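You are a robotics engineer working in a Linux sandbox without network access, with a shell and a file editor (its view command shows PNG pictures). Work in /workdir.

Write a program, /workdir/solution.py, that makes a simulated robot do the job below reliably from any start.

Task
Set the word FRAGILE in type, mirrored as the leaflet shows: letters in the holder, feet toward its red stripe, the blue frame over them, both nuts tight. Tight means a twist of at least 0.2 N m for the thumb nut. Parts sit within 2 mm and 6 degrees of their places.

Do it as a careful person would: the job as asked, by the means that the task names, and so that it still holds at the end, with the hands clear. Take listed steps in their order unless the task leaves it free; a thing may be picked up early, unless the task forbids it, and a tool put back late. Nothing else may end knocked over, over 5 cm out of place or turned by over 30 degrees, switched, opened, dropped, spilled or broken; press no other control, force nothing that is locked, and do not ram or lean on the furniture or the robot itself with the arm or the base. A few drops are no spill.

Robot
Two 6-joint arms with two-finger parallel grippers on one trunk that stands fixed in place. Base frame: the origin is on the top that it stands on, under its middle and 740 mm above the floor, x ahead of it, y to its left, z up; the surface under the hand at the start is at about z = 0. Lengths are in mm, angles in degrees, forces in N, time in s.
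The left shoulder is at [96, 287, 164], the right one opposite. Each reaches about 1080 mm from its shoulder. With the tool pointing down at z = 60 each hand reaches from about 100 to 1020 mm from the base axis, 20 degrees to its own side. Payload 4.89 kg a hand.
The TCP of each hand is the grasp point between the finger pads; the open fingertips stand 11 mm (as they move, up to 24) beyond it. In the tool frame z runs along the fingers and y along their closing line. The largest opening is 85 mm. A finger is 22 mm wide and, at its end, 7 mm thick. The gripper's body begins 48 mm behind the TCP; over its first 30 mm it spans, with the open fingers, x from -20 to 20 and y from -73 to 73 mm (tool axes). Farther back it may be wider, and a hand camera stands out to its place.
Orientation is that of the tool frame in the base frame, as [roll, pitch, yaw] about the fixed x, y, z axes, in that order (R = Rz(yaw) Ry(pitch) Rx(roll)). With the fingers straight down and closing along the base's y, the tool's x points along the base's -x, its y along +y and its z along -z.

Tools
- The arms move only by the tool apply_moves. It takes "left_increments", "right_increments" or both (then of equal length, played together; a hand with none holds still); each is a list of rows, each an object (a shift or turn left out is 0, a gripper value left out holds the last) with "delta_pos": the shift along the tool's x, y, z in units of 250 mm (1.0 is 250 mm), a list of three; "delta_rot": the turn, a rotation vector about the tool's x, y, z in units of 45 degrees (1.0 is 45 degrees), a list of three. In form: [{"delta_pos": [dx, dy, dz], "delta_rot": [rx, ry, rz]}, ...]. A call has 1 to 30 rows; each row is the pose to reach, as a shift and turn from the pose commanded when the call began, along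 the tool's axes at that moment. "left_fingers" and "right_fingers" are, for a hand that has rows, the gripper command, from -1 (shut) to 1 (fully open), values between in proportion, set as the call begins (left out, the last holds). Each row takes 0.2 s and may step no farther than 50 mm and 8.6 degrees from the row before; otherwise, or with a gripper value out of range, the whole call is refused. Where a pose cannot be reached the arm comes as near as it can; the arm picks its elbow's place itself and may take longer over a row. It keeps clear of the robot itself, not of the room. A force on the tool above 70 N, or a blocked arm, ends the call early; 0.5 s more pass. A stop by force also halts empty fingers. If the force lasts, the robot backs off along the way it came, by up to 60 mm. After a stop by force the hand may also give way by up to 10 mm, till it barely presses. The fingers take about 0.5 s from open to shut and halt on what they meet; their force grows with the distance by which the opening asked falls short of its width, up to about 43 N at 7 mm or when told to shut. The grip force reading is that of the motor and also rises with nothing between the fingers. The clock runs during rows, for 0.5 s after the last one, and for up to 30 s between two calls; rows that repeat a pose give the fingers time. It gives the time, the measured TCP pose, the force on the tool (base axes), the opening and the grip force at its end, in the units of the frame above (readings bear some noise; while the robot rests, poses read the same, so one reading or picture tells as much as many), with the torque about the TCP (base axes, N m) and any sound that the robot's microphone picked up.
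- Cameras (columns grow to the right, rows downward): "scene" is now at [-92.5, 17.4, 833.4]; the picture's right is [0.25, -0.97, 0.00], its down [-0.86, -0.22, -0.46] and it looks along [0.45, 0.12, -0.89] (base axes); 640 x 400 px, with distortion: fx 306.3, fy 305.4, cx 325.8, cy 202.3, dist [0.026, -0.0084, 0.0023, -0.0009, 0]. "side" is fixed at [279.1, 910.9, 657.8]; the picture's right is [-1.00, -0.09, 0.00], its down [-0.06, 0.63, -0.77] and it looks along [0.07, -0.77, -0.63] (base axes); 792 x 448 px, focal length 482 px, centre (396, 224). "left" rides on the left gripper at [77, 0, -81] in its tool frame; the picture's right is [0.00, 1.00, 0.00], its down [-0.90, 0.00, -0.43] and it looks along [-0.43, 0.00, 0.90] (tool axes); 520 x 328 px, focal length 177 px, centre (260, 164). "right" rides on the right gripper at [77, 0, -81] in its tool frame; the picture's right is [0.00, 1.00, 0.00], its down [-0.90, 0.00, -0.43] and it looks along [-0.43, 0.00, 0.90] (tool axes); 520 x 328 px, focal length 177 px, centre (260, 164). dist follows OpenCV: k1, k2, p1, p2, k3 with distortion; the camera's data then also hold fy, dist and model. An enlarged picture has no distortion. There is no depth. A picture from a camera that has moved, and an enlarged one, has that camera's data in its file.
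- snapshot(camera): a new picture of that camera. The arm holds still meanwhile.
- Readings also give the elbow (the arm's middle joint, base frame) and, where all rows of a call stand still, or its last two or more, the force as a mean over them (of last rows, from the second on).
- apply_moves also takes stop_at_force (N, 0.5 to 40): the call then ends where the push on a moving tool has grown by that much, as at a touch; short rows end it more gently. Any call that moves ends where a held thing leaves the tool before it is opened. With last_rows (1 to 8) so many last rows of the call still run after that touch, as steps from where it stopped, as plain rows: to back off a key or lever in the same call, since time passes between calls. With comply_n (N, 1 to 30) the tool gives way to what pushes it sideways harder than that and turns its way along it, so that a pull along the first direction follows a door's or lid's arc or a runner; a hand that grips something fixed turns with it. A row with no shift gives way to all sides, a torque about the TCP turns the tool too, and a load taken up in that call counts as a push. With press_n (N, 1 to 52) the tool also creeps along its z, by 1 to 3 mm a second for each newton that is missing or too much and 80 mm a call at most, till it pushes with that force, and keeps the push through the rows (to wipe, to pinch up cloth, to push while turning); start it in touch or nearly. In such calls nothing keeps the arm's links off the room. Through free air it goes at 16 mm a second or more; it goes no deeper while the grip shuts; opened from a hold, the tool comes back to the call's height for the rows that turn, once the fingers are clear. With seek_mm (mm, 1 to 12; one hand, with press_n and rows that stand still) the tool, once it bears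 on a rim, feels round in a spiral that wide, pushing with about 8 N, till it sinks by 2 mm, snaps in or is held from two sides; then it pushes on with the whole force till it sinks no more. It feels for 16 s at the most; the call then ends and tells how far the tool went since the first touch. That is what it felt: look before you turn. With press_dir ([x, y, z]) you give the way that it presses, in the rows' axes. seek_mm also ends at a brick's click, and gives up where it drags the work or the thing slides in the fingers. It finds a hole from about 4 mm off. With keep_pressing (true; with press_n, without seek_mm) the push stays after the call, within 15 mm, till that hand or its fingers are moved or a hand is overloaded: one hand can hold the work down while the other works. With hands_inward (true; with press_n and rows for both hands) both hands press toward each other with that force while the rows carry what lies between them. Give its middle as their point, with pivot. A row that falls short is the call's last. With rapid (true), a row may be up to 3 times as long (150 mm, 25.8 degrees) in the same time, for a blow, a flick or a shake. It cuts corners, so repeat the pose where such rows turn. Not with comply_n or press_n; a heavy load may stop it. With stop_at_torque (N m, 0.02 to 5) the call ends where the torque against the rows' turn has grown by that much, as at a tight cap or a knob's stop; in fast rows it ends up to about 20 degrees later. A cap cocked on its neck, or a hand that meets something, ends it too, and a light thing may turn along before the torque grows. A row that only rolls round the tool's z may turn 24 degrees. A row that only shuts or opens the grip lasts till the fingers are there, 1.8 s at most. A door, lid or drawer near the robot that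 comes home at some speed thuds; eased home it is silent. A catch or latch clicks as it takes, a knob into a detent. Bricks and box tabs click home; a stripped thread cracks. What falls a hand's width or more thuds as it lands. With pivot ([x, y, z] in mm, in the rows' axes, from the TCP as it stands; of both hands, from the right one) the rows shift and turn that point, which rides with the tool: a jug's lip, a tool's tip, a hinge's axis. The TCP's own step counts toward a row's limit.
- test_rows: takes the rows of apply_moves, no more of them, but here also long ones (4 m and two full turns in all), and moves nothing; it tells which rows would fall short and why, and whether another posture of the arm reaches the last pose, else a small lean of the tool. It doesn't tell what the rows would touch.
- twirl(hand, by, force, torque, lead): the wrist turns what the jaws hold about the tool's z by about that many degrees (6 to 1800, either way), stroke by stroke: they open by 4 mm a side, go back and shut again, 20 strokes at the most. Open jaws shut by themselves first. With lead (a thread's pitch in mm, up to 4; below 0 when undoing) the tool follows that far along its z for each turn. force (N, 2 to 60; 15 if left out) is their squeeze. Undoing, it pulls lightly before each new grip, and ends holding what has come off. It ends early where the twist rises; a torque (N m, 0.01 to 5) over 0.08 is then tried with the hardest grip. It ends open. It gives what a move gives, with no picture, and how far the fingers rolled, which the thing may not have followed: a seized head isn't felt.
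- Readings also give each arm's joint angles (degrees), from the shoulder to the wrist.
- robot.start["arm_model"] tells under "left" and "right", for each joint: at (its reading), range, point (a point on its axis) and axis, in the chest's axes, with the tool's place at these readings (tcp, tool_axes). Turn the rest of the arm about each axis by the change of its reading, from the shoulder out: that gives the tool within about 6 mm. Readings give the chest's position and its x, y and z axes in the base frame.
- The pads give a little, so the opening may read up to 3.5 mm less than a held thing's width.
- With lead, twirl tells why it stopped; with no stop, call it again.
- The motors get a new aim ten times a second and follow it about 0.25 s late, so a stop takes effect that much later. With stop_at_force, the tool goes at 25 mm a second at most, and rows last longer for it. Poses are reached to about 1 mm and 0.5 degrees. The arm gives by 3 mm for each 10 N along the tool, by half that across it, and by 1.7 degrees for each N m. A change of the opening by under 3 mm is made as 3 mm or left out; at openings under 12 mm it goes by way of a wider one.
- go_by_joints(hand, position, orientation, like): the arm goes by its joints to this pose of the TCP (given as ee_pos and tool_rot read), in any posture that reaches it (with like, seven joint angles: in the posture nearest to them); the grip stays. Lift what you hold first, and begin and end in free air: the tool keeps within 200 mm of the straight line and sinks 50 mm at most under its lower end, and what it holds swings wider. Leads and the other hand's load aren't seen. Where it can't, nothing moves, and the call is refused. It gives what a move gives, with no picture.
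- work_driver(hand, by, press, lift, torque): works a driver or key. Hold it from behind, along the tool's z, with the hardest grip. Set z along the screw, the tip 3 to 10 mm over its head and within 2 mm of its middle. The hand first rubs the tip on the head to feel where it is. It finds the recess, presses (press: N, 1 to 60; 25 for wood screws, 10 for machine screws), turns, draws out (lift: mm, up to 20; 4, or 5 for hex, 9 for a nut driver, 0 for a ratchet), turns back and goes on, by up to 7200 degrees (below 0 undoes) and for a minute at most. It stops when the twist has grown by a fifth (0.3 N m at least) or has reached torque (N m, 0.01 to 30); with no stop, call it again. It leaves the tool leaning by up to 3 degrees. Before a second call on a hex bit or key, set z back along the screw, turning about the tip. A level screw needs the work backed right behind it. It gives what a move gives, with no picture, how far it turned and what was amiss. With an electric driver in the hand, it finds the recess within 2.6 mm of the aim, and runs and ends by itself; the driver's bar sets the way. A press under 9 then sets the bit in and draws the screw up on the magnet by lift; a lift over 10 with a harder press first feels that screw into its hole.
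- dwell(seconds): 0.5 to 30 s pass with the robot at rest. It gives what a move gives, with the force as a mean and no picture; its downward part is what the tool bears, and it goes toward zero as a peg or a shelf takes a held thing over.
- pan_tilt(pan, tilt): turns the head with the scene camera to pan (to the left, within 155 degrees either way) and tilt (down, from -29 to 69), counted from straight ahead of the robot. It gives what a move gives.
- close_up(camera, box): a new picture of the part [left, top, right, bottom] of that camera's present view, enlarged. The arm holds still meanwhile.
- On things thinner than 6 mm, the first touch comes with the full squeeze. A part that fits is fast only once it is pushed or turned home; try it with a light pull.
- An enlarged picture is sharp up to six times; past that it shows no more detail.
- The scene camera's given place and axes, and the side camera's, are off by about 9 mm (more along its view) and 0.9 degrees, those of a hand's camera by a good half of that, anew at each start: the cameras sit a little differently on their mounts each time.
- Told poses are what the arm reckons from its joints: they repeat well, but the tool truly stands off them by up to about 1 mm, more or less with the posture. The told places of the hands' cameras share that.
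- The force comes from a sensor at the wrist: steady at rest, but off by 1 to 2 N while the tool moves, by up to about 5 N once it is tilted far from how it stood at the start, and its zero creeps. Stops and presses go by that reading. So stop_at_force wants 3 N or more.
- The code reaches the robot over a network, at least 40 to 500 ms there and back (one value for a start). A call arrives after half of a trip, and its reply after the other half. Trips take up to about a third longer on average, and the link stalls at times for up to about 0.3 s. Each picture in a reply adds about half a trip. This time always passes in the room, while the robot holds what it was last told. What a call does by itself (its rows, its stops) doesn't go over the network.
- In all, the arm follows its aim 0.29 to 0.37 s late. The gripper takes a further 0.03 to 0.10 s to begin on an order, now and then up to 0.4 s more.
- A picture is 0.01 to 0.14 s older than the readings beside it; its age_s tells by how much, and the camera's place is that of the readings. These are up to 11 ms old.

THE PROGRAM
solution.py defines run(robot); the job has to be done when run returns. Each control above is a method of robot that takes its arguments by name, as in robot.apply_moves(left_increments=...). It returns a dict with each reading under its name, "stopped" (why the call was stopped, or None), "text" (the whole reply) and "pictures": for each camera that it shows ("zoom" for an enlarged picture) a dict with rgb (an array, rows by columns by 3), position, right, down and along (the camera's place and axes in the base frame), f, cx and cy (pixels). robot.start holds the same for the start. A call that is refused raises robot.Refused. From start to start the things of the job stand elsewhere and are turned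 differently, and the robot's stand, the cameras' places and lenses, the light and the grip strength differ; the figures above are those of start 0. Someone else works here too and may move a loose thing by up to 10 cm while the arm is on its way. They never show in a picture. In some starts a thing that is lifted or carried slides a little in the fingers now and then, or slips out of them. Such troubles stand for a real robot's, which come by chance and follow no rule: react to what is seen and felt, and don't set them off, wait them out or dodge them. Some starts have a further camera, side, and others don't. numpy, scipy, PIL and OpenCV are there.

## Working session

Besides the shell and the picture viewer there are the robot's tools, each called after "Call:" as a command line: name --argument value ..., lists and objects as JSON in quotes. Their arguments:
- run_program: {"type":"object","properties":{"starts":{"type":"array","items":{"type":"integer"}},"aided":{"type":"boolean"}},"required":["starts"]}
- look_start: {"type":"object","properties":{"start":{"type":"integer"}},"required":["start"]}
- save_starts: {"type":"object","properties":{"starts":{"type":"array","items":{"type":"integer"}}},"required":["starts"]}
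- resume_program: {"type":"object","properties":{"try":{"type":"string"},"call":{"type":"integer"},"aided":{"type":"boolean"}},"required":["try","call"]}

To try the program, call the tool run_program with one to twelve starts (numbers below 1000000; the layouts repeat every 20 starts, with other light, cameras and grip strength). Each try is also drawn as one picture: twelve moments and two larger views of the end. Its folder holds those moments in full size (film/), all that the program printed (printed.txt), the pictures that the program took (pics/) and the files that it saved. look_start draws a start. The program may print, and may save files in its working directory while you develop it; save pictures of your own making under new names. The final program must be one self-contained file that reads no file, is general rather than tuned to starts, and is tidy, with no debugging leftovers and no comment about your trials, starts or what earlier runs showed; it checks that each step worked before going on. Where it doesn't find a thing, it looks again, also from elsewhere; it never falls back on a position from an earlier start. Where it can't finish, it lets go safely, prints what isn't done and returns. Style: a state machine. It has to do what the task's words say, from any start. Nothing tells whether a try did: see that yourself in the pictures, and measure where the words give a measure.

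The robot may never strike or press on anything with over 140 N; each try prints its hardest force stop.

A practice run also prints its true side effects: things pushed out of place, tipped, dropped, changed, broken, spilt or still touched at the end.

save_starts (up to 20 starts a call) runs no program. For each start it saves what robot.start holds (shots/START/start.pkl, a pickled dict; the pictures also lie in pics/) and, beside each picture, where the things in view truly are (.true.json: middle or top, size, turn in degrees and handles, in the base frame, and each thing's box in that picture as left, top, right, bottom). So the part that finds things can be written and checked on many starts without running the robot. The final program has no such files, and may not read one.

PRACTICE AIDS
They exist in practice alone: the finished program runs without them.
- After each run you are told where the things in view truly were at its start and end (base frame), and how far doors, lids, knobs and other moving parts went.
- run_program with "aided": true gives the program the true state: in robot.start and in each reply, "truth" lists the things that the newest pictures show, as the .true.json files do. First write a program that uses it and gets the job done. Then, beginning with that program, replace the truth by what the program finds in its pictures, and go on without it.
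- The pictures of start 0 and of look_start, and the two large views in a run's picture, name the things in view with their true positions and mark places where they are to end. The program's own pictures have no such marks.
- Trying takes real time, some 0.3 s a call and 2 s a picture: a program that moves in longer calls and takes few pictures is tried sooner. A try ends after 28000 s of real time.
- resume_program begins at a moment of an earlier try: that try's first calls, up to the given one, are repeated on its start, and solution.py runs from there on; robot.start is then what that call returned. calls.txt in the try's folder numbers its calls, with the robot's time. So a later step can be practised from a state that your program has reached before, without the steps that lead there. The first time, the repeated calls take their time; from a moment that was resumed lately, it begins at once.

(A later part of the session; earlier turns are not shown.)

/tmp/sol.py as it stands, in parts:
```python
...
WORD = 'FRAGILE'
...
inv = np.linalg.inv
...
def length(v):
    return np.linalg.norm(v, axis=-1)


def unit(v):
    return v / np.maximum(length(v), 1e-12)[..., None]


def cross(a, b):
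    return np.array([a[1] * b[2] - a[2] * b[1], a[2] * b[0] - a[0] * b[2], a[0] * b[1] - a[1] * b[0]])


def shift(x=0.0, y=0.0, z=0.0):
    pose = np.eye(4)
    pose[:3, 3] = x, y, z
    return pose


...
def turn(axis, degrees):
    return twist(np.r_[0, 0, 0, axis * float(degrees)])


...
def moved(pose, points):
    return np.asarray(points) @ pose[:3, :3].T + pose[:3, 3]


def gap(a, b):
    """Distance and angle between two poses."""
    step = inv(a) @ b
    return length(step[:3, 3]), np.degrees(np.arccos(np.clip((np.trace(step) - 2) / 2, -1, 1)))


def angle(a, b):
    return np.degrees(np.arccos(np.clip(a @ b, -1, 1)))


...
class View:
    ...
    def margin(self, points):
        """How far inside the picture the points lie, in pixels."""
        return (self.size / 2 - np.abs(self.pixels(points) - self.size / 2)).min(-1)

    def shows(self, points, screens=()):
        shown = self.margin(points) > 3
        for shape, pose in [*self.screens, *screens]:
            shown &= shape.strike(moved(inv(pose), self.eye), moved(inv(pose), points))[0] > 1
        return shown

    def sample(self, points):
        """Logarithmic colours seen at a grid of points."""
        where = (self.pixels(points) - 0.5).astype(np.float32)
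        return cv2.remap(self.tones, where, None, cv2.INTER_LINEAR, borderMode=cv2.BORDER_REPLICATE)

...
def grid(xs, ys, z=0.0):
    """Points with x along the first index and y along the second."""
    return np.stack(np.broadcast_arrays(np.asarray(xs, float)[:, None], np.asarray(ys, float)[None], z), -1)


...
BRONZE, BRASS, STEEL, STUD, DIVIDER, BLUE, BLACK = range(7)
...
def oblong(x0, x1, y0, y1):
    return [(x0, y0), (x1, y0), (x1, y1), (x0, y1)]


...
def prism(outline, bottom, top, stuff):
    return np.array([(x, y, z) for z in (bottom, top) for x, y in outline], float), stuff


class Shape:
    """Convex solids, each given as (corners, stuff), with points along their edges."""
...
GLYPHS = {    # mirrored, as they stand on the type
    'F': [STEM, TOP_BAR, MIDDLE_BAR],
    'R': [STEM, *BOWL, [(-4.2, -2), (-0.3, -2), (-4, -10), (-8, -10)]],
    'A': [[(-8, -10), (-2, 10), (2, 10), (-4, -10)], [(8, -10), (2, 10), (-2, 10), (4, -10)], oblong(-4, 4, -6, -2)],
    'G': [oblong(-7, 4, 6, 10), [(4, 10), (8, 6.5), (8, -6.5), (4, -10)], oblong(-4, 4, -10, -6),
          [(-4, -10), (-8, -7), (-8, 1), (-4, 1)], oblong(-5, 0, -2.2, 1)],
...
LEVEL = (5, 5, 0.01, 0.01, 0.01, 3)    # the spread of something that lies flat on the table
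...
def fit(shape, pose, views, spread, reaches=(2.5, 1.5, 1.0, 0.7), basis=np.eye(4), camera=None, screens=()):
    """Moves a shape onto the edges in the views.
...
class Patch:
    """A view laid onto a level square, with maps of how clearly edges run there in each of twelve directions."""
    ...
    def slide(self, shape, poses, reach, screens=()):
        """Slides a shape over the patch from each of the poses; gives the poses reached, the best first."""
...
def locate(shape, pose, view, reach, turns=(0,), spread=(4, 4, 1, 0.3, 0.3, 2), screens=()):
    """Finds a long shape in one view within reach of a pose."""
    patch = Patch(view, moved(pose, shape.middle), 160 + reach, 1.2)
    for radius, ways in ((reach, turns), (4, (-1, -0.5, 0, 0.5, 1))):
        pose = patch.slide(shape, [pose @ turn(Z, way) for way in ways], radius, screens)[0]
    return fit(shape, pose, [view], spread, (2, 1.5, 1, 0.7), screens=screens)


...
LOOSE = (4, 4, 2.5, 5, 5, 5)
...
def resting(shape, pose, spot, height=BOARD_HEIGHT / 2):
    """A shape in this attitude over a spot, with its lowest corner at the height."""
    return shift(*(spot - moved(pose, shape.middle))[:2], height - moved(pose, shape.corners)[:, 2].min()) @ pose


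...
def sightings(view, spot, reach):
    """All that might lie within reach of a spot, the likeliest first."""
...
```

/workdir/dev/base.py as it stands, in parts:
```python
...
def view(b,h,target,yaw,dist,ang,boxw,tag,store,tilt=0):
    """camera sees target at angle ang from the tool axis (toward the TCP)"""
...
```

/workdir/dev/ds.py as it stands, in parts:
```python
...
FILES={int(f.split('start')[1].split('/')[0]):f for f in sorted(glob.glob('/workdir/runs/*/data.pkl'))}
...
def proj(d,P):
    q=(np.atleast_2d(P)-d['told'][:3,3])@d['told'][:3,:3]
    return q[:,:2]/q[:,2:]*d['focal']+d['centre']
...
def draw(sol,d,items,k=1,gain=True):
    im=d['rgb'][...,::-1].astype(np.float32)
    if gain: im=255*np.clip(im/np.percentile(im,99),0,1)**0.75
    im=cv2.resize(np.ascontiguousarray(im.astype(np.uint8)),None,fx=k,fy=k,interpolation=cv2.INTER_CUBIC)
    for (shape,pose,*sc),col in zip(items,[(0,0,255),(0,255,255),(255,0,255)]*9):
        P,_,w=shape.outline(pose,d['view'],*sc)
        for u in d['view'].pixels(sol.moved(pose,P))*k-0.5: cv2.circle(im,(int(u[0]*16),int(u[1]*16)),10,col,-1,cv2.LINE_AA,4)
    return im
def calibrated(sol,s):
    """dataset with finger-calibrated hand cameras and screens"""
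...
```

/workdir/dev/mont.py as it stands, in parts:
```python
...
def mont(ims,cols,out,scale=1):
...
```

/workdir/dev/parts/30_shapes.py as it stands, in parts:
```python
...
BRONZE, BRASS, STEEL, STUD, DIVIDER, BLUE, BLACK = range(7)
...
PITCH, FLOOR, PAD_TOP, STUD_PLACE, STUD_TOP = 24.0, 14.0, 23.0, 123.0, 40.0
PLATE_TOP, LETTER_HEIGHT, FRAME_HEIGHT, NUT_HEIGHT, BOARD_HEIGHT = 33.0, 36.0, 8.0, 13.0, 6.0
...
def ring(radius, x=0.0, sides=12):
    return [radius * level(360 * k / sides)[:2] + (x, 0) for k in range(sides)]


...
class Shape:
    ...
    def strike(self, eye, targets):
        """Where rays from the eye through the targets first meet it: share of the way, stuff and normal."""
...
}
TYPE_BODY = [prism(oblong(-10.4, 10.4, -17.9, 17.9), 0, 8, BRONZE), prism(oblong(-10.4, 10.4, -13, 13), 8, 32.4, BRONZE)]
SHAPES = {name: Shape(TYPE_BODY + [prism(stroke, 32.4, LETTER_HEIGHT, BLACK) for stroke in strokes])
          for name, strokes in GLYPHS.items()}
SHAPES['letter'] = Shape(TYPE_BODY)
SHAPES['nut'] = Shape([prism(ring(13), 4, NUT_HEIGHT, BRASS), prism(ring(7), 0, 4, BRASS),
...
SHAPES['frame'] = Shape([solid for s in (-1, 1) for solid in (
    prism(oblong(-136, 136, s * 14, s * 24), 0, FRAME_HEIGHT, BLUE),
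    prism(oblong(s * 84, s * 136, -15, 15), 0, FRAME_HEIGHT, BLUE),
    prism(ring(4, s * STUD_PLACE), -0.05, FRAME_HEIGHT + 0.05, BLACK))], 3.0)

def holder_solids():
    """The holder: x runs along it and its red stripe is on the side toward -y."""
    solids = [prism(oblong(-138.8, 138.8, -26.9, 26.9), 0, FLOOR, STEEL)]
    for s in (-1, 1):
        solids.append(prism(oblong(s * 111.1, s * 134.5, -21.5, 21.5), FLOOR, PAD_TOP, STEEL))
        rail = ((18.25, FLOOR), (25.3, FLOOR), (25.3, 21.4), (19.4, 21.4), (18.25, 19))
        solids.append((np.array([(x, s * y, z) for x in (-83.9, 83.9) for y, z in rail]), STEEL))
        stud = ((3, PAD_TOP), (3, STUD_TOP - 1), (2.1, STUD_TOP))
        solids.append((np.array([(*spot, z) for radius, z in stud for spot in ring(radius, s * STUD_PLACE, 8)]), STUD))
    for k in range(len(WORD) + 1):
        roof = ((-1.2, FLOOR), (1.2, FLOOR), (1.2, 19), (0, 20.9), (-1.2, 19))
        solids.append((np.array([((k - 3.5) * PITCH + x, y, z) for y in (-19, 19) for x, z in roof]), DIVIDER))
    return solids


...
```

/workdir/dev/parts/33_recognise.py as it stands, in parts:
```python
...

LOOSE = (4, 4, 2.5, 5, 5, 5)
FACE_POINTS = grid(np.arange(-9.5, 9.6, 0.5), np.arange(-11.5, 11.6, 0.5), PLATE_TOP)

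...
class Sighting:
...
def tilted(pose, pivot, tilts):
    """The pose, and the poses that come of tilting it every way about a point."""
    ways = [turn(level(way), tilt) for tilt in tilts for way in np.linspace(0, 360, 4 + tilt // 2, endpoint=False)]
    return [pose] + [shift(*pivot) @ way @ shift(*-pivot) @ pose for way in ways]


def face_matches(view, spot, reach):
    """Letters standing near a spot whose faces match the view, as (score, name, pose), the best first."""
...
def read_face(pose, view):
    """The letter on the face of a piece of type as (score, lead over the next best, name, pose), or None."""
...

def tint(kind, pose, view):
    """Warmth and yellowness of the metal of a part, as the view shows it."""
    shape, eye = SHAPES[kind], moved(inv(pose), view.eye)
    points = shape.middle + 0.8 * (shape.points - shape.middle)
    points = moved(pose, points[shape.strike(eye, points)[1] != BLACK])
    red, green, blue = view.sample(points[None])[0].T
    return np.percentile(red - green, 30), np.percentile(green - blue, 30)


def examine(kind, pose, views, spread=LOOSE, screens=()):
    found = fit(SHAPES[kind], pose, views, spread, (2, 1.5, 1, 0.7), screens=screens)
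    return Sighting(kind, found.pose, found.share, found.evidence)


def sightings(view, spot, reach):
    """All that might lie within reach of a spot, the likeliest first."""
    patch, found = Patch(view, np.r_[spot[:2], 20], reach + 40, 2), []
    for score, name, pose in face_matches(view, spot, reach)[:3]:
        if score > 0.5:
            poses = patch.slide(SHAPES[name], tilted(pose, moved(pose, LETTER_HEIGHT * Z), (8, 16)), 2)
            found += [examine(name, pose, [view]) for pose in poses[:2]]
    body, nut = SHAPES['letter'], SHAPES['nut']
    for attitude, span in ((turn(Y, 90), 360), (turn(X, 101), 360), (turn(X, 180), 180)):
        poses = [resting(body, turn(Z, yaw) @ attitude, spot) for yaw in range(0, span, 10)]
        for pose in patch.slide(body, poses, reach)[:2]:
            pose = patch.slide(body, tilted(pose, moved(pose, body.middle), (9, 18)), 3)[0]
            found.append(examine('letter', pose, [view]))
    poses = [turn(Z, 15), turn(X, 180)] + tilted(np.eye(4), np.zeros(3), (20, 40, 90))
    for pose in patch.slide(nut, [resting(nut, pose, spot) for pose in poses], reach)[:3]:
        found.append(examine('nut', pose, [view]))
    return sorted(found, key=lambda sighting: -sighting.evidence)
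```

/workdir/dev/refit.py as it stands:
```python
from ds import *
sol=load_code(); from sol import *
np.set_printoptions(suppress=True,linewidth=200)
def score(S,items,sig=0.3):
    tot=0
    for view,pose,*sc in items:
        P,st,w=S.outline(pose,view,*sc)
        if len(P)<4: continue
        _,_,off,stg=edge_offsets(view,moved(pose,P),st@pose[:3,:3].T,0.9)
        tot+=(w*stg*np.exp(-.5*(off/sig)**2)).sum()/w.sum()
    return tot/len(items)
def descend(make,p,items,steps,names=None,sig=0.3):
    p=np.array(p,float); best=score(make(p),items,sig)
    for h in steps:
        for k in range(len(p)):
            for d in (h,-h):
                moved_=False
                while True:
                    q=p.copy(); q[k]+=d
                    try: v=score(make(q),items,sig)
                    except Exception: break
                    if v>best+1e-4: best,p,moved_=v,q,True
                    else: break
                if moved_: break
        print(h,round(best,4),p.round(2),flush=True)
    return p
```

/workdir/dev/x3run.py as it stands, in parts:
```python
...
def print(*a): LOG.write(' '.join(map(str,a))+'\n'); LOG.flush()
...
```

View /tmp/v/a.png

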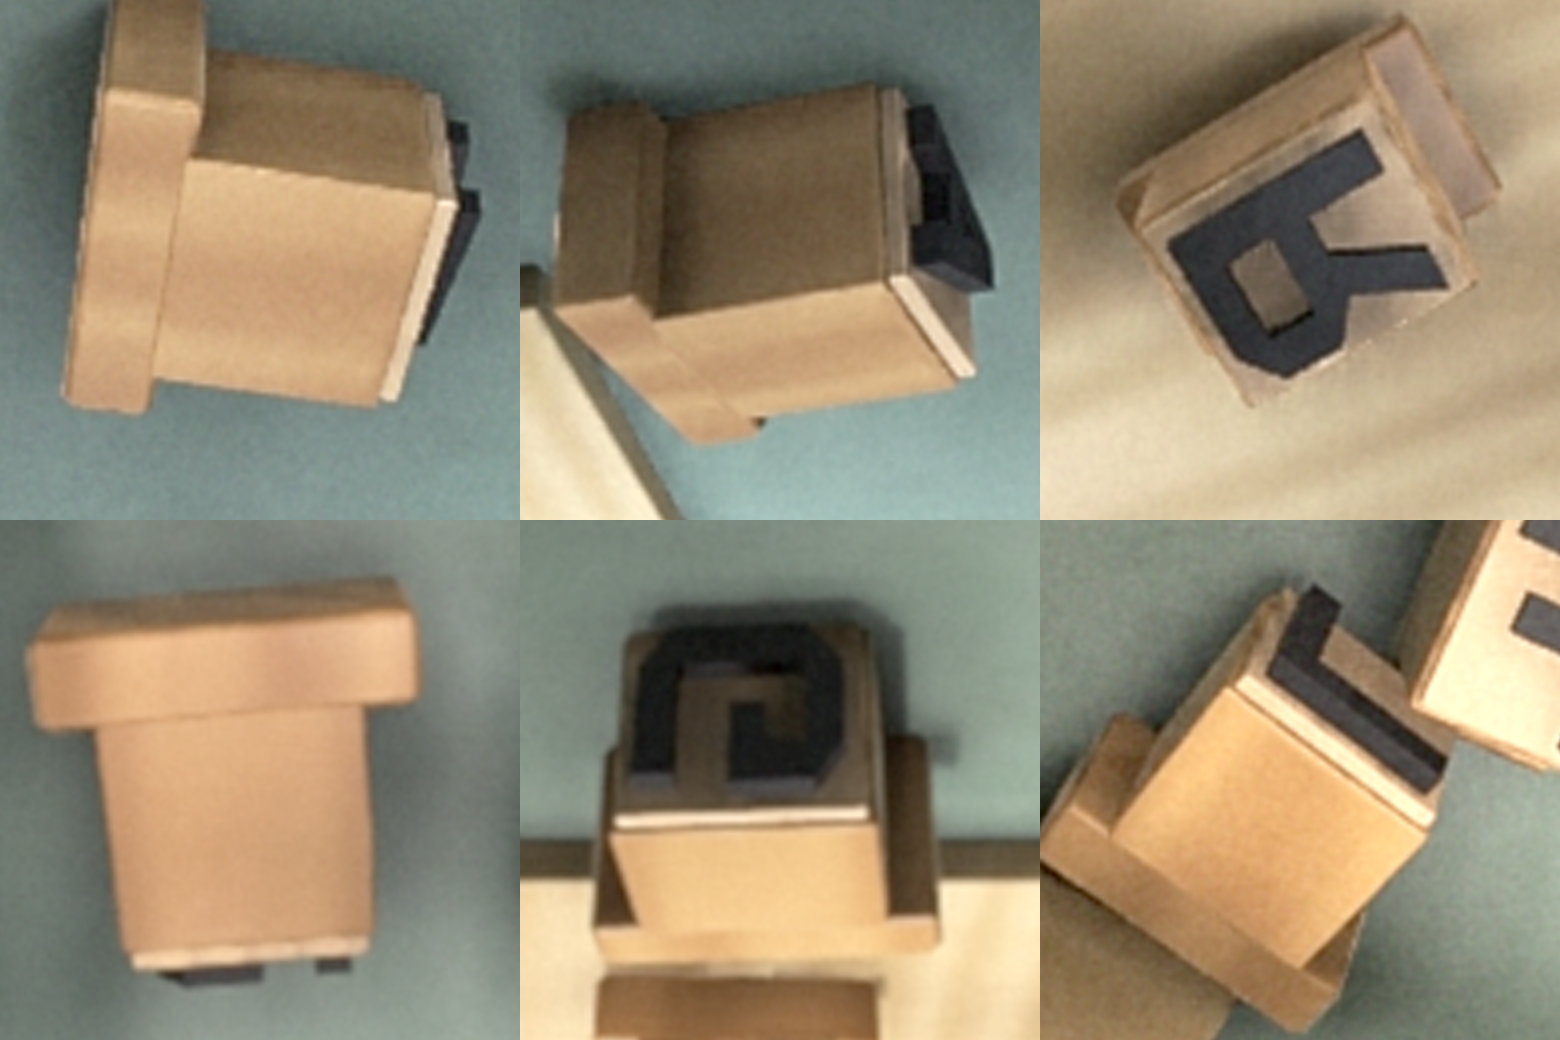

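```bash
cd /workdir/dev; cat > t11.py <<'E'
from refit import *
def letter(p,name):
    fx,fy,fh,bx,by,bh,px,py,ph,sx,sy,top=p
    B=[prism(oblong(-fx,fx,-fy,fy),0,fh,BRONZE),prism(oblong(-bx,bx,-by,by),fh,bh,BRONZE),prism(oblong(-px,px,-py,py),bh,ph,BRASS)]
    return Shape(B+[prism(np.array(st)*(1+sx/8,1+sy/10),ph,top,BLACK) for st in GLYPHS[name]])
p=np.array([10.4,17.9,8,10.4,13,31,9.9,12.4,33,0,0,36])
items=[]
for s in FILES:
    D=calibrated(sol,s)
    for k,d in enumerate(D['views']):
        if not d['tag'].startswith('letter'): continue
        v=d['view']
        for t in d['truth']:
            if not t['name'].startswith('letter'): continue
            name=t['name'][7].upper(); c=np.array(t['centre'],float)
            if v.margin(c)<55 or not v.shows(c+np.array([[0,0,0],[20,0,0],[-20,0,0],[0,20,0],[0,-20,0]])).all(): continue
            S=letter(p,name)
            if t['tilt']==0: G=[shift(*c[:2],c[2]-18)@turn(Z,t['yaw']+a) for a in(0,180)]
            elif t['tilt']==90: G=[resting(S,turn(Z,t['yaw']+a)@turn(Y,90)@turn(Z,b),c,t['foot_top_z'][0]) for a in(0,90,180,270) for b in(0,180)]
            else: continue
            f=max((fit(S,g,[v],LEVEL,(1.5,1,.7,.7)) for g in G),key=lambda f:f.evidence)
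            if f.share>.45: items.append([name,v,f.pose,t['tilt'],f.share])
print(len(items),sum(i[3]==90 for i in items))
rs=np.random.RandomState(0); sub=[i for i in items if i[3]==90]*2+[items[k] for k in rs.choice(len(items),70,replace=False)]
import refit
def sc(p,sub):
    S={n:letter(p,n) for n in GLYPHS}
    return np.mean([score(S[i[0]],[(i[1],i[2])],.3) for i in sub])
for it,h in enumerate((.4,.3,.2,.1)):
    best=sc(p,sub)
    for k in range(len(p)):
        for d in(h,-h):
            mv=False
            while True:
                q=p.copy(); q[k]+=d; v=sc(q,sub)
                if v>best+1e-4: best,p,mv=v,q,True
                else: break
            if mv: break
    S={n:letter(p,n) for n in GLYPHS}
    for i in items: f=fit(S[i[0]],i[2],[i[1]],LEVEL,(1,.7,.7)); i[2],i[4]=f.pose,f.share
    print(round(best,3),p.round(2),np.mean([i[4] for i in items]).round(3),flush=True)
ims=[]
for n in GLYPHS:
    L=[i for i in items if i[0]==n and i[3]==0 and i[4]>.6]
    P=grid(np.arange(-13,13,.08),np.arange(-15,15,.08),36)
    A=[i[1].sample(moved(i[2],P))[...,0] for i in L]; A=np.mean([(a-np.percentile(a,5))/(np.percentile(a,90)-np.percentile(a,5)) for a in A],0)
    im=cv2.cvtColor(np.uint8(255*np.clip(A,0,1)**1.5),cv2.COLOR_GRAY2BGR)
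    for st in GLYPHS[n]: cv2.polylines(im,[np.int32((np.array(st)+(13,15))[:,::-1]/.08)],True,(0,0,255))
    ims.append(np.ascontiguousarray(np.rot90(im)))
mont(ims,5,'/tmp/v/a.png')
pickle.dump([(i[0],i[3]) for i in items],open('/tmp/x.pkl','wb'))
E
rm /tmp/v/a.png; time python3 t11.py
```

```text
172 13
0.634 [10.4 17.9  8.4 10.4 12.6 31.   9.5 11.6 33.   0.   0.  36. ] 0.77
0.674 [10.4 17.6  8.4 10.4 12.3 31.   9.5 11.6 33.   0.   0.  36. ] 0.786
0.701 [10.4 17.6  8.2 10.4 12.3 31.   9.5 11.6 33.   0.   0.  35.8] 0.79
0.711 [10.3 17.6  8.1 10.3 12.4 30.9  9.5 11.6 32.9  0.   0.  35.8] 0.794
real	0m43.581s
user	0m50.363s
sys	0m0.671s
```

View /tmp/v/a.png

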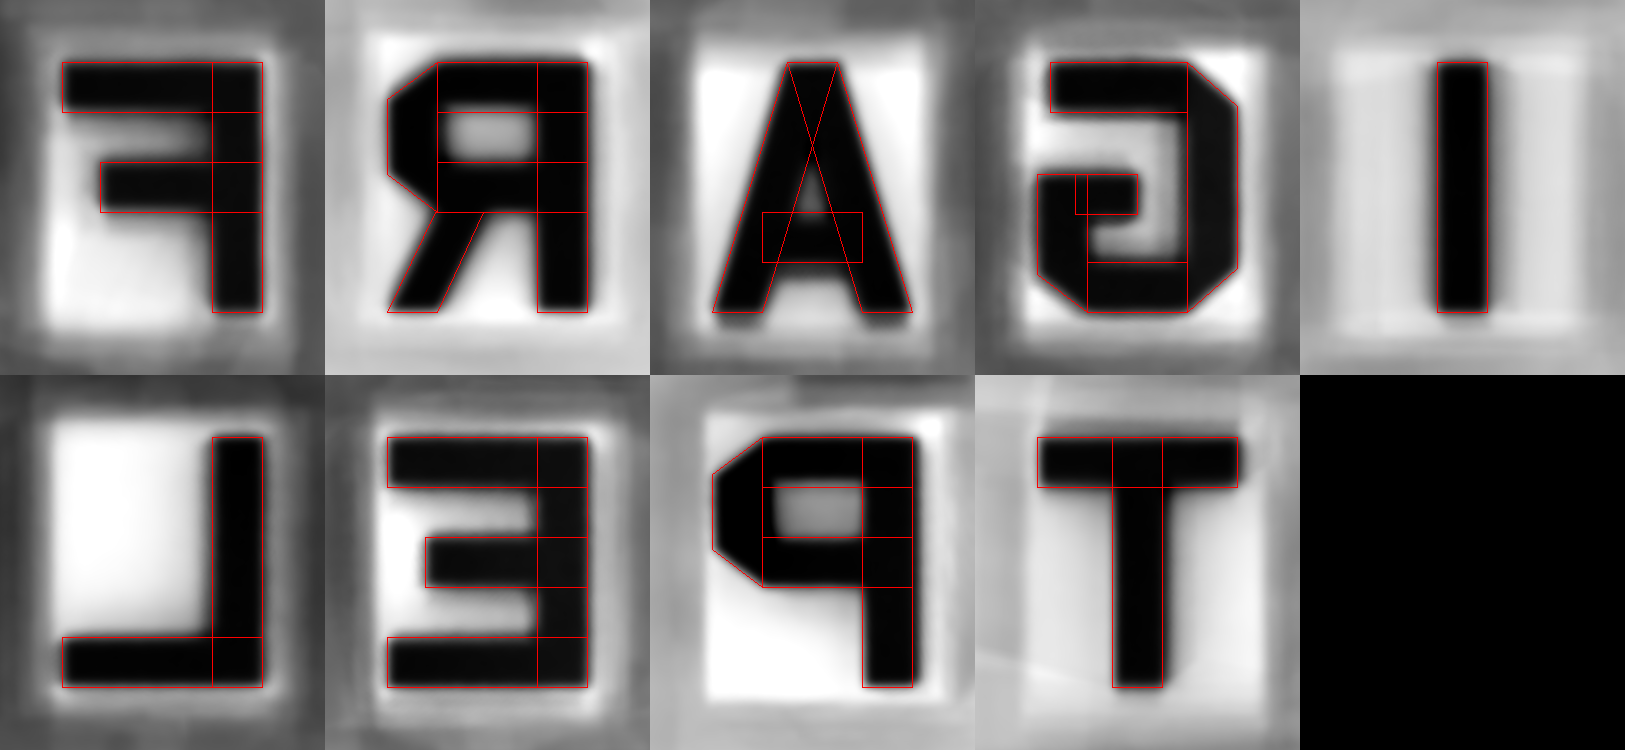

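```bash
cd /workdir/dev; python3 - <<'E'
p='parts/30_shapes.py'; s=open(p).read()
a=s.index("TYPE_BODY = "); b=s.index("SHAPES['letter']")
s=s[:a]+'''TYPE_BODY = [prism(oblong(-10.3, 10.3, -17.7, 17.7), 0, 8, BRONZE), prism(oblong(-10.3, 10.3, -12.4, 12.4), 8, 31, BRONZE),
             prism(oblong(-9.5, 9.5, -11.6, 11.6), 31, PLATE_TOP, BRASS)]
SHAPES = {name: Shape(TYPE_BODY + [prism(stroke, PLATE_TOP, LETTER_HEIGHT, BLACK) for stroke in strokes])
          for name, strokes in GLYPHS.items()}
'''+s[b:]
open(p,'w').write(s)
E
cat > t12.py <<'E'
from refit import *
def nut(p):
    r,h,cr,ch,hr=p
    return Shape([prism(ring(r), ch, h, BRASS), prism(ring(cr), 0, ch, BRASS), prism(ring(hr), -0.05, h + 0.05, BLACK)])
def frame(p):
    l,w,wl,ww,h,hr,hx=p
    return Shape([solid for s in (-1, 1) for solid in (prism(oblong(-l,l, s * ww, s * w), 0, h, BLUE),prism(oblong(s * wl, s * l, -ww-1, ww+1), 0, h, BLUE),prism(ring(hr, s * hx), -0.05, h + 0.05, BLACK))], 3.0)
def holder(p):
    l,w,fl,p0,p1,pw,pt,r0,r1,rt,r2,rm,rl,sr,st,dw,dm,dt=p
    solids = [prism(oblong(-l,l,-w,w), 0, fl, STEEL)]
    for s in (-1, 1):
        solids.append(prism(oblong(s * p0, s * p1, -pw, pw), fl, pt, STEEL))
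        rail = ((r0, fl), (r1, fl), (r1, rt), (r2, rt), (r0, rm))
        solids.append((np.array([(x, s * y, z) for x in (-rl, rl) for y, z in rail]), STEEL))
        stud = ((sr, pt), (sr, st - 1), (2.1, st))
        solids.append((np.array([(*spot, z) for radius, z in stud for spot in ring(radius, s * STUD_PLACE, 8)]), STUD))
    for k in range(len(WORD) + 1):
        roof = ((-dw, fl), (dw, fl), (dw, dm), (0, dt), (-dw, dm))
        solids.append((np.array([((k - 3.5) * PITCH + x, y, z) for y in (-19, 19) for x, z in roof]), DIVIDER))
    return Shape(solids,3.5)
CAL=pickle.load(open('data/cal.pkl','rb'))
N=[];F=[];H=[];dF=[];dH=[];dN=[]
for s in FILES:
    D=calibrated(sol,s)
    for k,d in enumerate(D['views']):
        v=d['view']; t=min(d['truth'],key=lambda t:length(np.array(t['centre'])-d['target'])); c=np.array(t['centre'],float)
        if d['tag'].startswith('thumb'):
            if t['tilt']==0: f=max((fit(SHAPES['nut'],shift(*c[:2],t['foot_top_z'][0])@turn(Z,a),[v],LEVEL) for a in(0,10,20)),key=lambda f:f.evidence); N.append([v,f.pose,LEVEL]); dN.append(d)
            else:
                f=[x for x in sightings(v,c,8) if x.kind=='nut'][0]
                if f.share>.75: N+=[[v,f.pose,LOOSE]]; dN.append(d)
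        if 'frame' in d['tag']:
            f=locate(SHAPES['frame'],shift(*c[:2],18)@turn(Z,t['yaw']),v,6,spread=LEVEL); F.append([v,f.pose,LEVEL]); dF.append(d)
        if d['tag']=='holder' and (k+s)%3==0:
            f=fit(SHAPES['holder'],CAL[s]['H'+d['hand']],[v],(3,3,.7,.1,.1,1)); H.append([v,f.pose,(3,3,.7,.1,.1,1)]); dH.append(d)
ims=[]
for make,p,I,dd in((nut,(13,13,7,4,3.2),N,dN),(frame,(136,24,84,14,8,4,123),F,dF),(holder,(138.8,26.9,14,111.1,134.5,21.5,23,18.25,25.3,21.4,19.4,19,83.9,3,40,1.2,19,20.9),H,dH)):
    for st in((1,.5),(.3,),(.15,)):
        p=descend(make,p,[i[:2] for i in I],st,sig=.35)
        S=make(p); sh=[]
        for i in I: f=fit(S,i[1],[i[0]],i[2],(1.5,1,.7,.7)); i[1]=f.pose; sh.append(f.share)
    print(len(I),np.round(np.percentile(sh,[0,10,50,90]),2))
    for k in(2,7): ims.append(draw(sol,dd[k],[(S,I[k][1])],1.5))
mont(ims,2,'/tmp/v/a.png')
E
rm /tmp/v/a.png; time python3 t12.py
```

```text
1 0.852 [13.  13.   7.   4.   3.2]
0.5 0.852 [13.  13.   7.   4.   3.2]
0.3 0.8672 [13.  13.   7.   4.   3.2]
0.15 0.874 [13.   13.    6.85  4.    3.2 ]
37 [0.78 0.83 0.9  0.96]
1 0.4667 [136.  24.  85.  13.   8.   4. 123.]
0.5 0.5515 [136.   24.   85.   13.5   8.    3.5 123. ]
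0.3 0.6122 [136.   23.7  85.   13.5   8.    3.8 123. ]
0.15 0.6147 [135.85  23.7   84.85  13.5    8.     3.8  122.85]
14 [0.49 0.57 0.68 0.8 ]
1 0.6649 [138.8   26.9   14.   111.1  134.5   21.5   23.    18.25  25.3   21.4   19.4   19.    83.9    3.    40.     1.2   18.    20.9 ]
0.5 0.6924 [138.8   26.9   14.   111.1  134.5   21.5   23.    18.25  25.3   21.4   19.4   18.5   83.9    3.    40.     1.2   17.5   20.4 ]
0.3 0.7138 [139.1   26.9   14.   111.1  134.5   21.8   23.    18.25  25.3   21.4   19.4   18.5   83.9    3.    40.     1.2   17.5   20.4 ]
0.15 0.7262 [139.1   26.9   14.15 111.25 134.5   21.8   23.    18.25  25.45  21.25  19.25  18.35  83.9    3.    40.     1.2   17.35  20.25]
35 [0.56 0.67 0.8  0.86]
real	1m31.742s
user	2m38.902s
sys	0m0.735s
```

View /tmp/v/a.png

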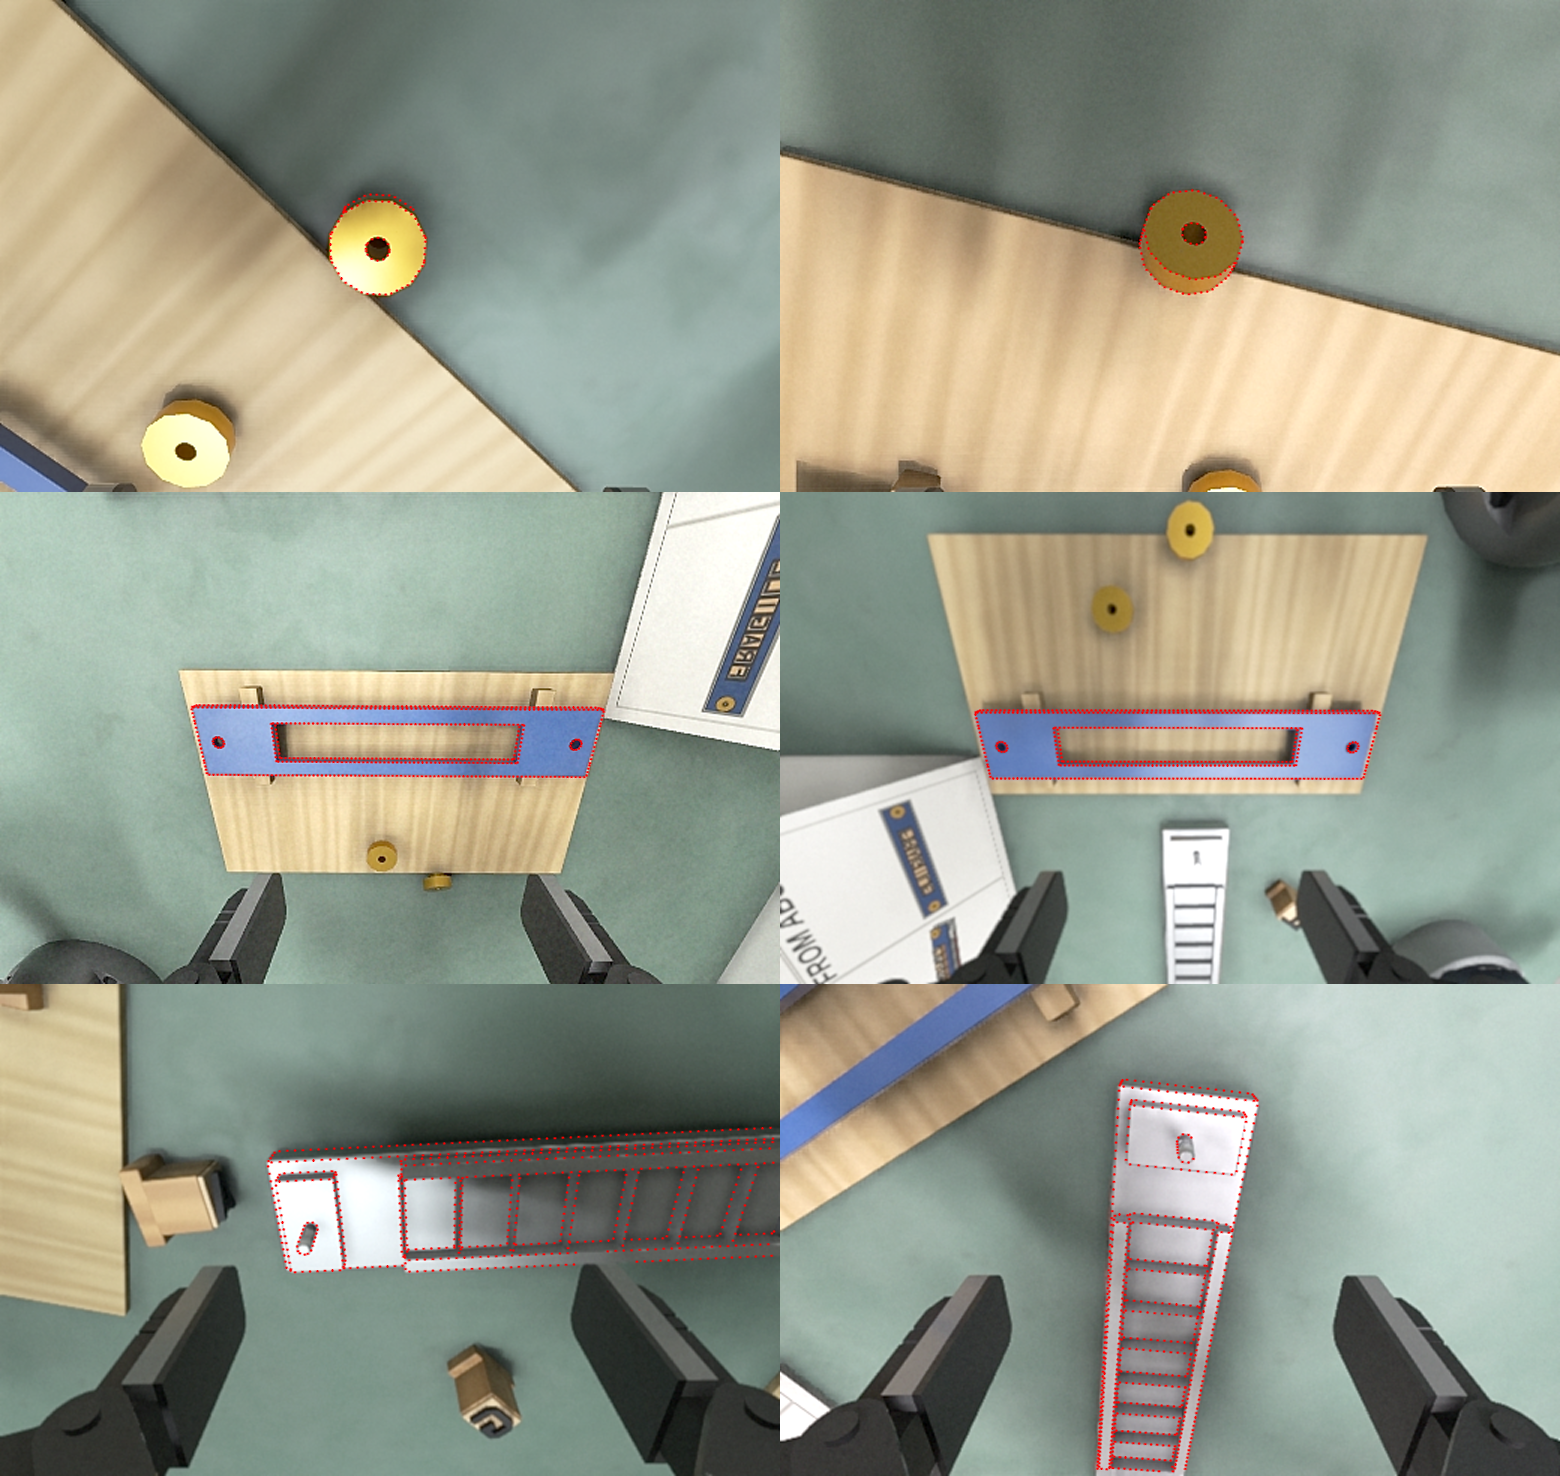

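```bash
cd /workdir/dev; python3 - <<'E'
p='parts/30_shapes.py'; s=open(p).read()
for a,b in (("prism(oblong(-136, 136, s * 14, s * 24)","prism(oblong(-136, 136, s * 13.5, s * 23.8)"),("oblong(s * 84, s * 136, -15, 15)","oblong(s * 85, s * 136, -15, 15)"),("ring(4, s * STUD_PLACE)","ring(3.8, s * STUD_PLACE)"),
 ("-138.8, 138.8","-139.1, 139.1"),("s * 111.1, s * 134.5, -21.5, 21.5","s * 111.2, s * 134.5, -21.8, 21.8"),("(25.3, FLOOR), (25.3, 21.4), (19.4, 21.4), (18.25, 19)","(25.4, FLOOR), (25.4, 21.3), (19.3, 21.3), (18.25, 18.3)"),("(1.2, 19), (0, 20.9), (-1.2, 19)","(1.2, 17.4), (0, 20.3), (-1.2, 17.4)")):
    assert a in s,a; s=s.replace(a,b)
open(p,'w').write(s)
p='parts/33_recognise.py'; s=open(p).read()
a=s.index("def tint(")
s=s[:a]+'''def tint(kind, pose, view):
    """Warmth and yellowness of the metal of a part, as the view shows it."""
    shape, eye = SHAPES[kind], moved(inv(pose), view.eye)
    points = shape.middle + 0.8 * (shape.points - shape.middle)
    points = moved(pose, points[shape.strike(eye, points)[1] != BLACK])
    red, green, blue = view.sample(points[None])[0].T
    return np.percentile(red - green, 30), np.percentile(green - blue, 30)


def flattened(shape, pose, eye):
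    """Poses in which a part would rest flat on the table or a board and look much the same from the eye."""
    up = max((side * axis for axis in pose[:3, :3].T for side in (-1, 1)), key=lambda axis: axis[2])
    if angle(up, Z) > 28:
        return []
    corners = moved(pose, shape.corners)
    top = moved(pose, shape.middle) + up * np.ptp(corners @ up) / 2
    pose = shift(*top) @ turn(unit(cross(up, Z)), angle(up, Z)) @ shift(*-top) @ pose
    lowest = moved(pose, shape.corners)[:, 2].min()
    return [shift(*(eye - top) * (height - lowest) / (eye - top)[2]) @ pose for height in (0, BOARD_HEIGHT)]


def examine(kind, pose, views):
    """Fits a part to the views, taking it to rest flat unless it fits clearly better at a tilt."""
    shape, reaches = SHAPES[kind], (2, 1.5, 1, 0.7)
    free = fit(shape, pose, views, LOOSE, reaches)
    free.evidence = 0.92 * free.evidence - 3
    fits = [free] + [fit(shape, flat, views, FLAT, reaches) for flat in flattened(shape, free.pose, views[-1].eye)]
    best = max(fits, key=lambda found: found.evidence)
    return Sighting(kind, best.pose, best.share, best.evidence)


def standing_letters(patch, reach):
    for score, name, pose in face_matches(patch.view, patch.centre, reach)[:2]:
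        if score > 0.55:
            for guess in patch.slide(SHAPES[name], tilted(pose, moved(pose, LETTER_HEIGHT * Z), (8, 16)), 2)[:2]:
                yield examine(name, guess, [patch.view])


def fallen_letters(patch, reach):
    body = SHAPES['letter']
    for attitude, span in ((turn(Y, 90), 360), (turn(X, 101), 360), (turn(X, 180), 180)):
        poses = [resting(body, turn(Z, yaw) @ attitude, patch.centre) for yaw in range(0, span, 10)]
        for pose in patch.slide(body, poses, reach)[:2]:
            for guess in patch.slide(body, tilted(pose, moved(pose, body.middle), (9, 18)), 3)[:2]:
                yield examine('letter', guess, [patch.view])


def nuts(patch, reach):
    nut = SHAPES['nut']
    poses = [turn(Z, 15), turn(X, 180)] + tilted(np.eye(4), np.zeros(3), (20, 40, 90))
    for pose in patch.slide(nut, [resting(nut, pose, patch.centre) for pose in poses], reach)[:4]:
        yield examine('nut', pose, [patch.view])


def named(sighting, view):
    """A sighting of a letter under the name that its face bears, or None if that can't be read."""
    score, lead, name, pose = read_face(sighting.pose, view) or (0, 0, None, None)
    if score < 0.78 or lead < 0.04:
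        return None
    return sighting if name == sighting.kind and gap(pose, sighting.pose)[1] < 90 else examine(name, pose, [view])


def recognise(view, spot, reach):
    """The letter or nut within reach of a spot, or None."""
    patch = Patch(view, np.r_[spot[:2], 20], reach + 40, 2)

    def best(sightings):
        return max(filter(None, sightings), key=lambda sighting: sighting.evidence, default=None)

    letter = best(named(sighting, view) for sighting in standing_letters(patch, reach))
    if letter and letter.share > 0.6:
        return letter
    nut = best(sighting for sighting in nuts(patch, reach) if tint('nut', sighting.pose, view)[1] > 0.6)
    if nut and nut.share > 0.55:
        return nut
    fallen = best(sighting for sighting in fallen_letters(patch, reach) if tint('letter', sighting.pose, view)[0] > 0.05)
    fallen = fallen and (named(fallen, view) or fallen)
    found = best([letter, fallen])
    return found if found and found.share > 0.5 else None
'''
s=s.replace("LOOSE = (4, 4, 2.5, 5, 5, 5)","LOOSE, FLAT = (4, 4, 2.5, 5, 5, 5), (4, 4, 0.6, 0.2, 0.2, 5)")
s=s.replace("np.arange(-9.5, 9.6, 0.5), np.arange(-11.5, 11.6, 0.5)","np.arange(-9, 9.1, 0.5), np.arange(-11, 11.1, 0.5)")
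open(p,'w').write(s)
E
cat > t10.py <<'E'
from refit import *
import sys
from multiprocessing import Pool
cv2.setNumThreads(1)
def one(s):
    ims=[];out=[];st=[]
    D=calibrated(sol,s)
    for k,d in enumerate(D['views']):
        if not d['tag'].startswith(('letter','thumb')): continue
        t=min(d['truth'],key=lambda t:length(np.array(t['centre'])-d['target'])); t0=time.time()
        spot=np.array(t['centre'])+np.random.RandomState(s+k).uniform(-6,6,3)
        b=recognise(d['view'],spot,14); name='nut' if 'nut' in t['name'] else t['name'][7].upper()
        if b is None: out.append(f"{s} {k} {name} {t['tilt']} NONE"); bad=True; it=[]
        else:
            e=b.middle-t['centre']; tilt=angle(b.pose[:3,2],Z); it=[(SHAPES[b.kind],b.pose)]
            bad=(b.kind!=name and not(b.kind=='letter' and t['tilt']>60)) or length(e[:2])>2.5 or abs(e[2])>3 or abs(tilt-t['tilt'])>4
            st.append((b.kind,b.share,b.evidence,*e))
            if bad or '-v' in sys.argv: out.append(' '.join(map(str,(s,k,name,t['tilt'],'->',b.kind,round(tilt),e.round(1),round(b.share,2),round(b.evidence),round(time.time()-t0,1)))))
        if bad:
            im=draw(sol,d,it,2); c=cv2.getRectSubPix(im,(300,300),tuple(map(float,2*proj(d,d['target'])[0]))); cv2.putText(c,f"{s} {k}",(2,14),0,.5,(255,255,255)); ims.append(c)
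    return out,ims,st
R=Pool(2).map(one,list(FILES)); ims=sum((r[1] for r in R),[]); print('\n'.join(sum((r[0] for r in R),[]))); st=sum((r[2] for r in R),[])
for ks in('FRAGILEPT',['nut'],['letter']):
    A=np.array([x[1:] for x in st if x[0] in list(ks)]); print(ks,len(A),np.percentile(A[:,0],[0,10,50]).round(2),np.percentile(A[:,1],[0,10,50]).round(),A[:,2:].mean(0).round(1),A[:,2:].std(0).round(1))
mont(ims[:25],5,'/tmp/v/a.png')
E
export OMP_NUM_THREADS=1 OPENBLAS_NUM_THREADS=1; rm /tmp/v/a.png; time python3 t10.py
```

```text
101 4 A 90 -> letter 91 [ 1.4 -2.5  2.2] 0.71 72 0.8
110 4 I 0 -> I 4 [-0.2  0.3 -0.6] 0.74 117 0.3
110 5 G 10 -> G 0 [ 2.  -1.1  2.7] 0.66 111 0.3
110 6 L 70 -> letter 112 [ 2.  -1.1  0.8] 0.65 60 0.8
110 7 L 70 -> letter 71 [ 1.7  0.1 -3.3] 0.82 99 0.8
110 8 L 70 -> letter 120 [ 7.7 -2.3  3.8] 0.53 36 0.7
110 16 nut 41 -> nut 39 [-1.1 -2.3  0.6] 0.91 50 0.4
110 17 nut 41 -> nut 40 [-0.5  2.8  0.8] 0.79 39 0.4
115 18 nut 45 -> nut 43 [-0.6  2.7  2.6] 0.92 33 0.5
100 19 E 0 NONE
102 12 A 90 -> A 90 [ 0.  -2.6  0.6] 0.91 179 0.9
102 20 nut 39 -> nut 37 [ 0.3 -2.7  0.2] 0.83 49 0.4
103 4 G 0 -> G 0 [ 1.8 -3.  -0.5] 0.8 161 0.4
103 5 F 0 -> F 0 [ 0.6 -2.8 -0.4] 0.85 146 0.4
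103 6 A 0 -> A 0 [-2.2 -2.2 -0.5] 0.81 131 0.4
103 7 P 0 -> P 0 [-0.5 -2.9 -0.3] 0.81 160 0.5
103 8 R 0 -> R 0 [-1.9 -1.9 -0.5] 0.76 139 0.5
103 9 E 15 -> E 11 [-0.2 -0.1 -3.9] 0.76 118 0.4
103 10 L 0 -> L 0 [-2.  -1.9 -0.3] 0.82 157 0.4
103 11 I 0 -> I 0 [-1.8 -1.8 -0.2] 0.76 99 0.4
104 11 E 0 -> E 0 [ 2.4  2.  -0.2] 0.84 178 0.4
105 19 nut 34 -> nut 36 [-4.   3.   3.9] 0.78 21 0.5
116 4 L 0 -> letter 90 [ 3.7 -2.   5.6] 0.62 49 0.8
116 19 nut 35 -> nut 36 [1.9 1.8 2.9] 0.85 44 0.4
FRAGILEPT 115 [0.66 0.75 0.81] [ 99. 118. 147.] [-0.1  0.2  0. ] [0.8 0.9 0.6]
['nut'] 38 [0.78 0.81 0.9 ] [21. 44. 55.] [-0.2  0.2  0.3] [1.1 1.3 1. ]
['letter'] 14 [0.53 0.63 0.77] [36. 52. 93.] [ 1.3 -0.4  0.8] [2.1 1.4 2. ]
real	0m48.627s
user	1m24.981s
sys	0m0.869s
```

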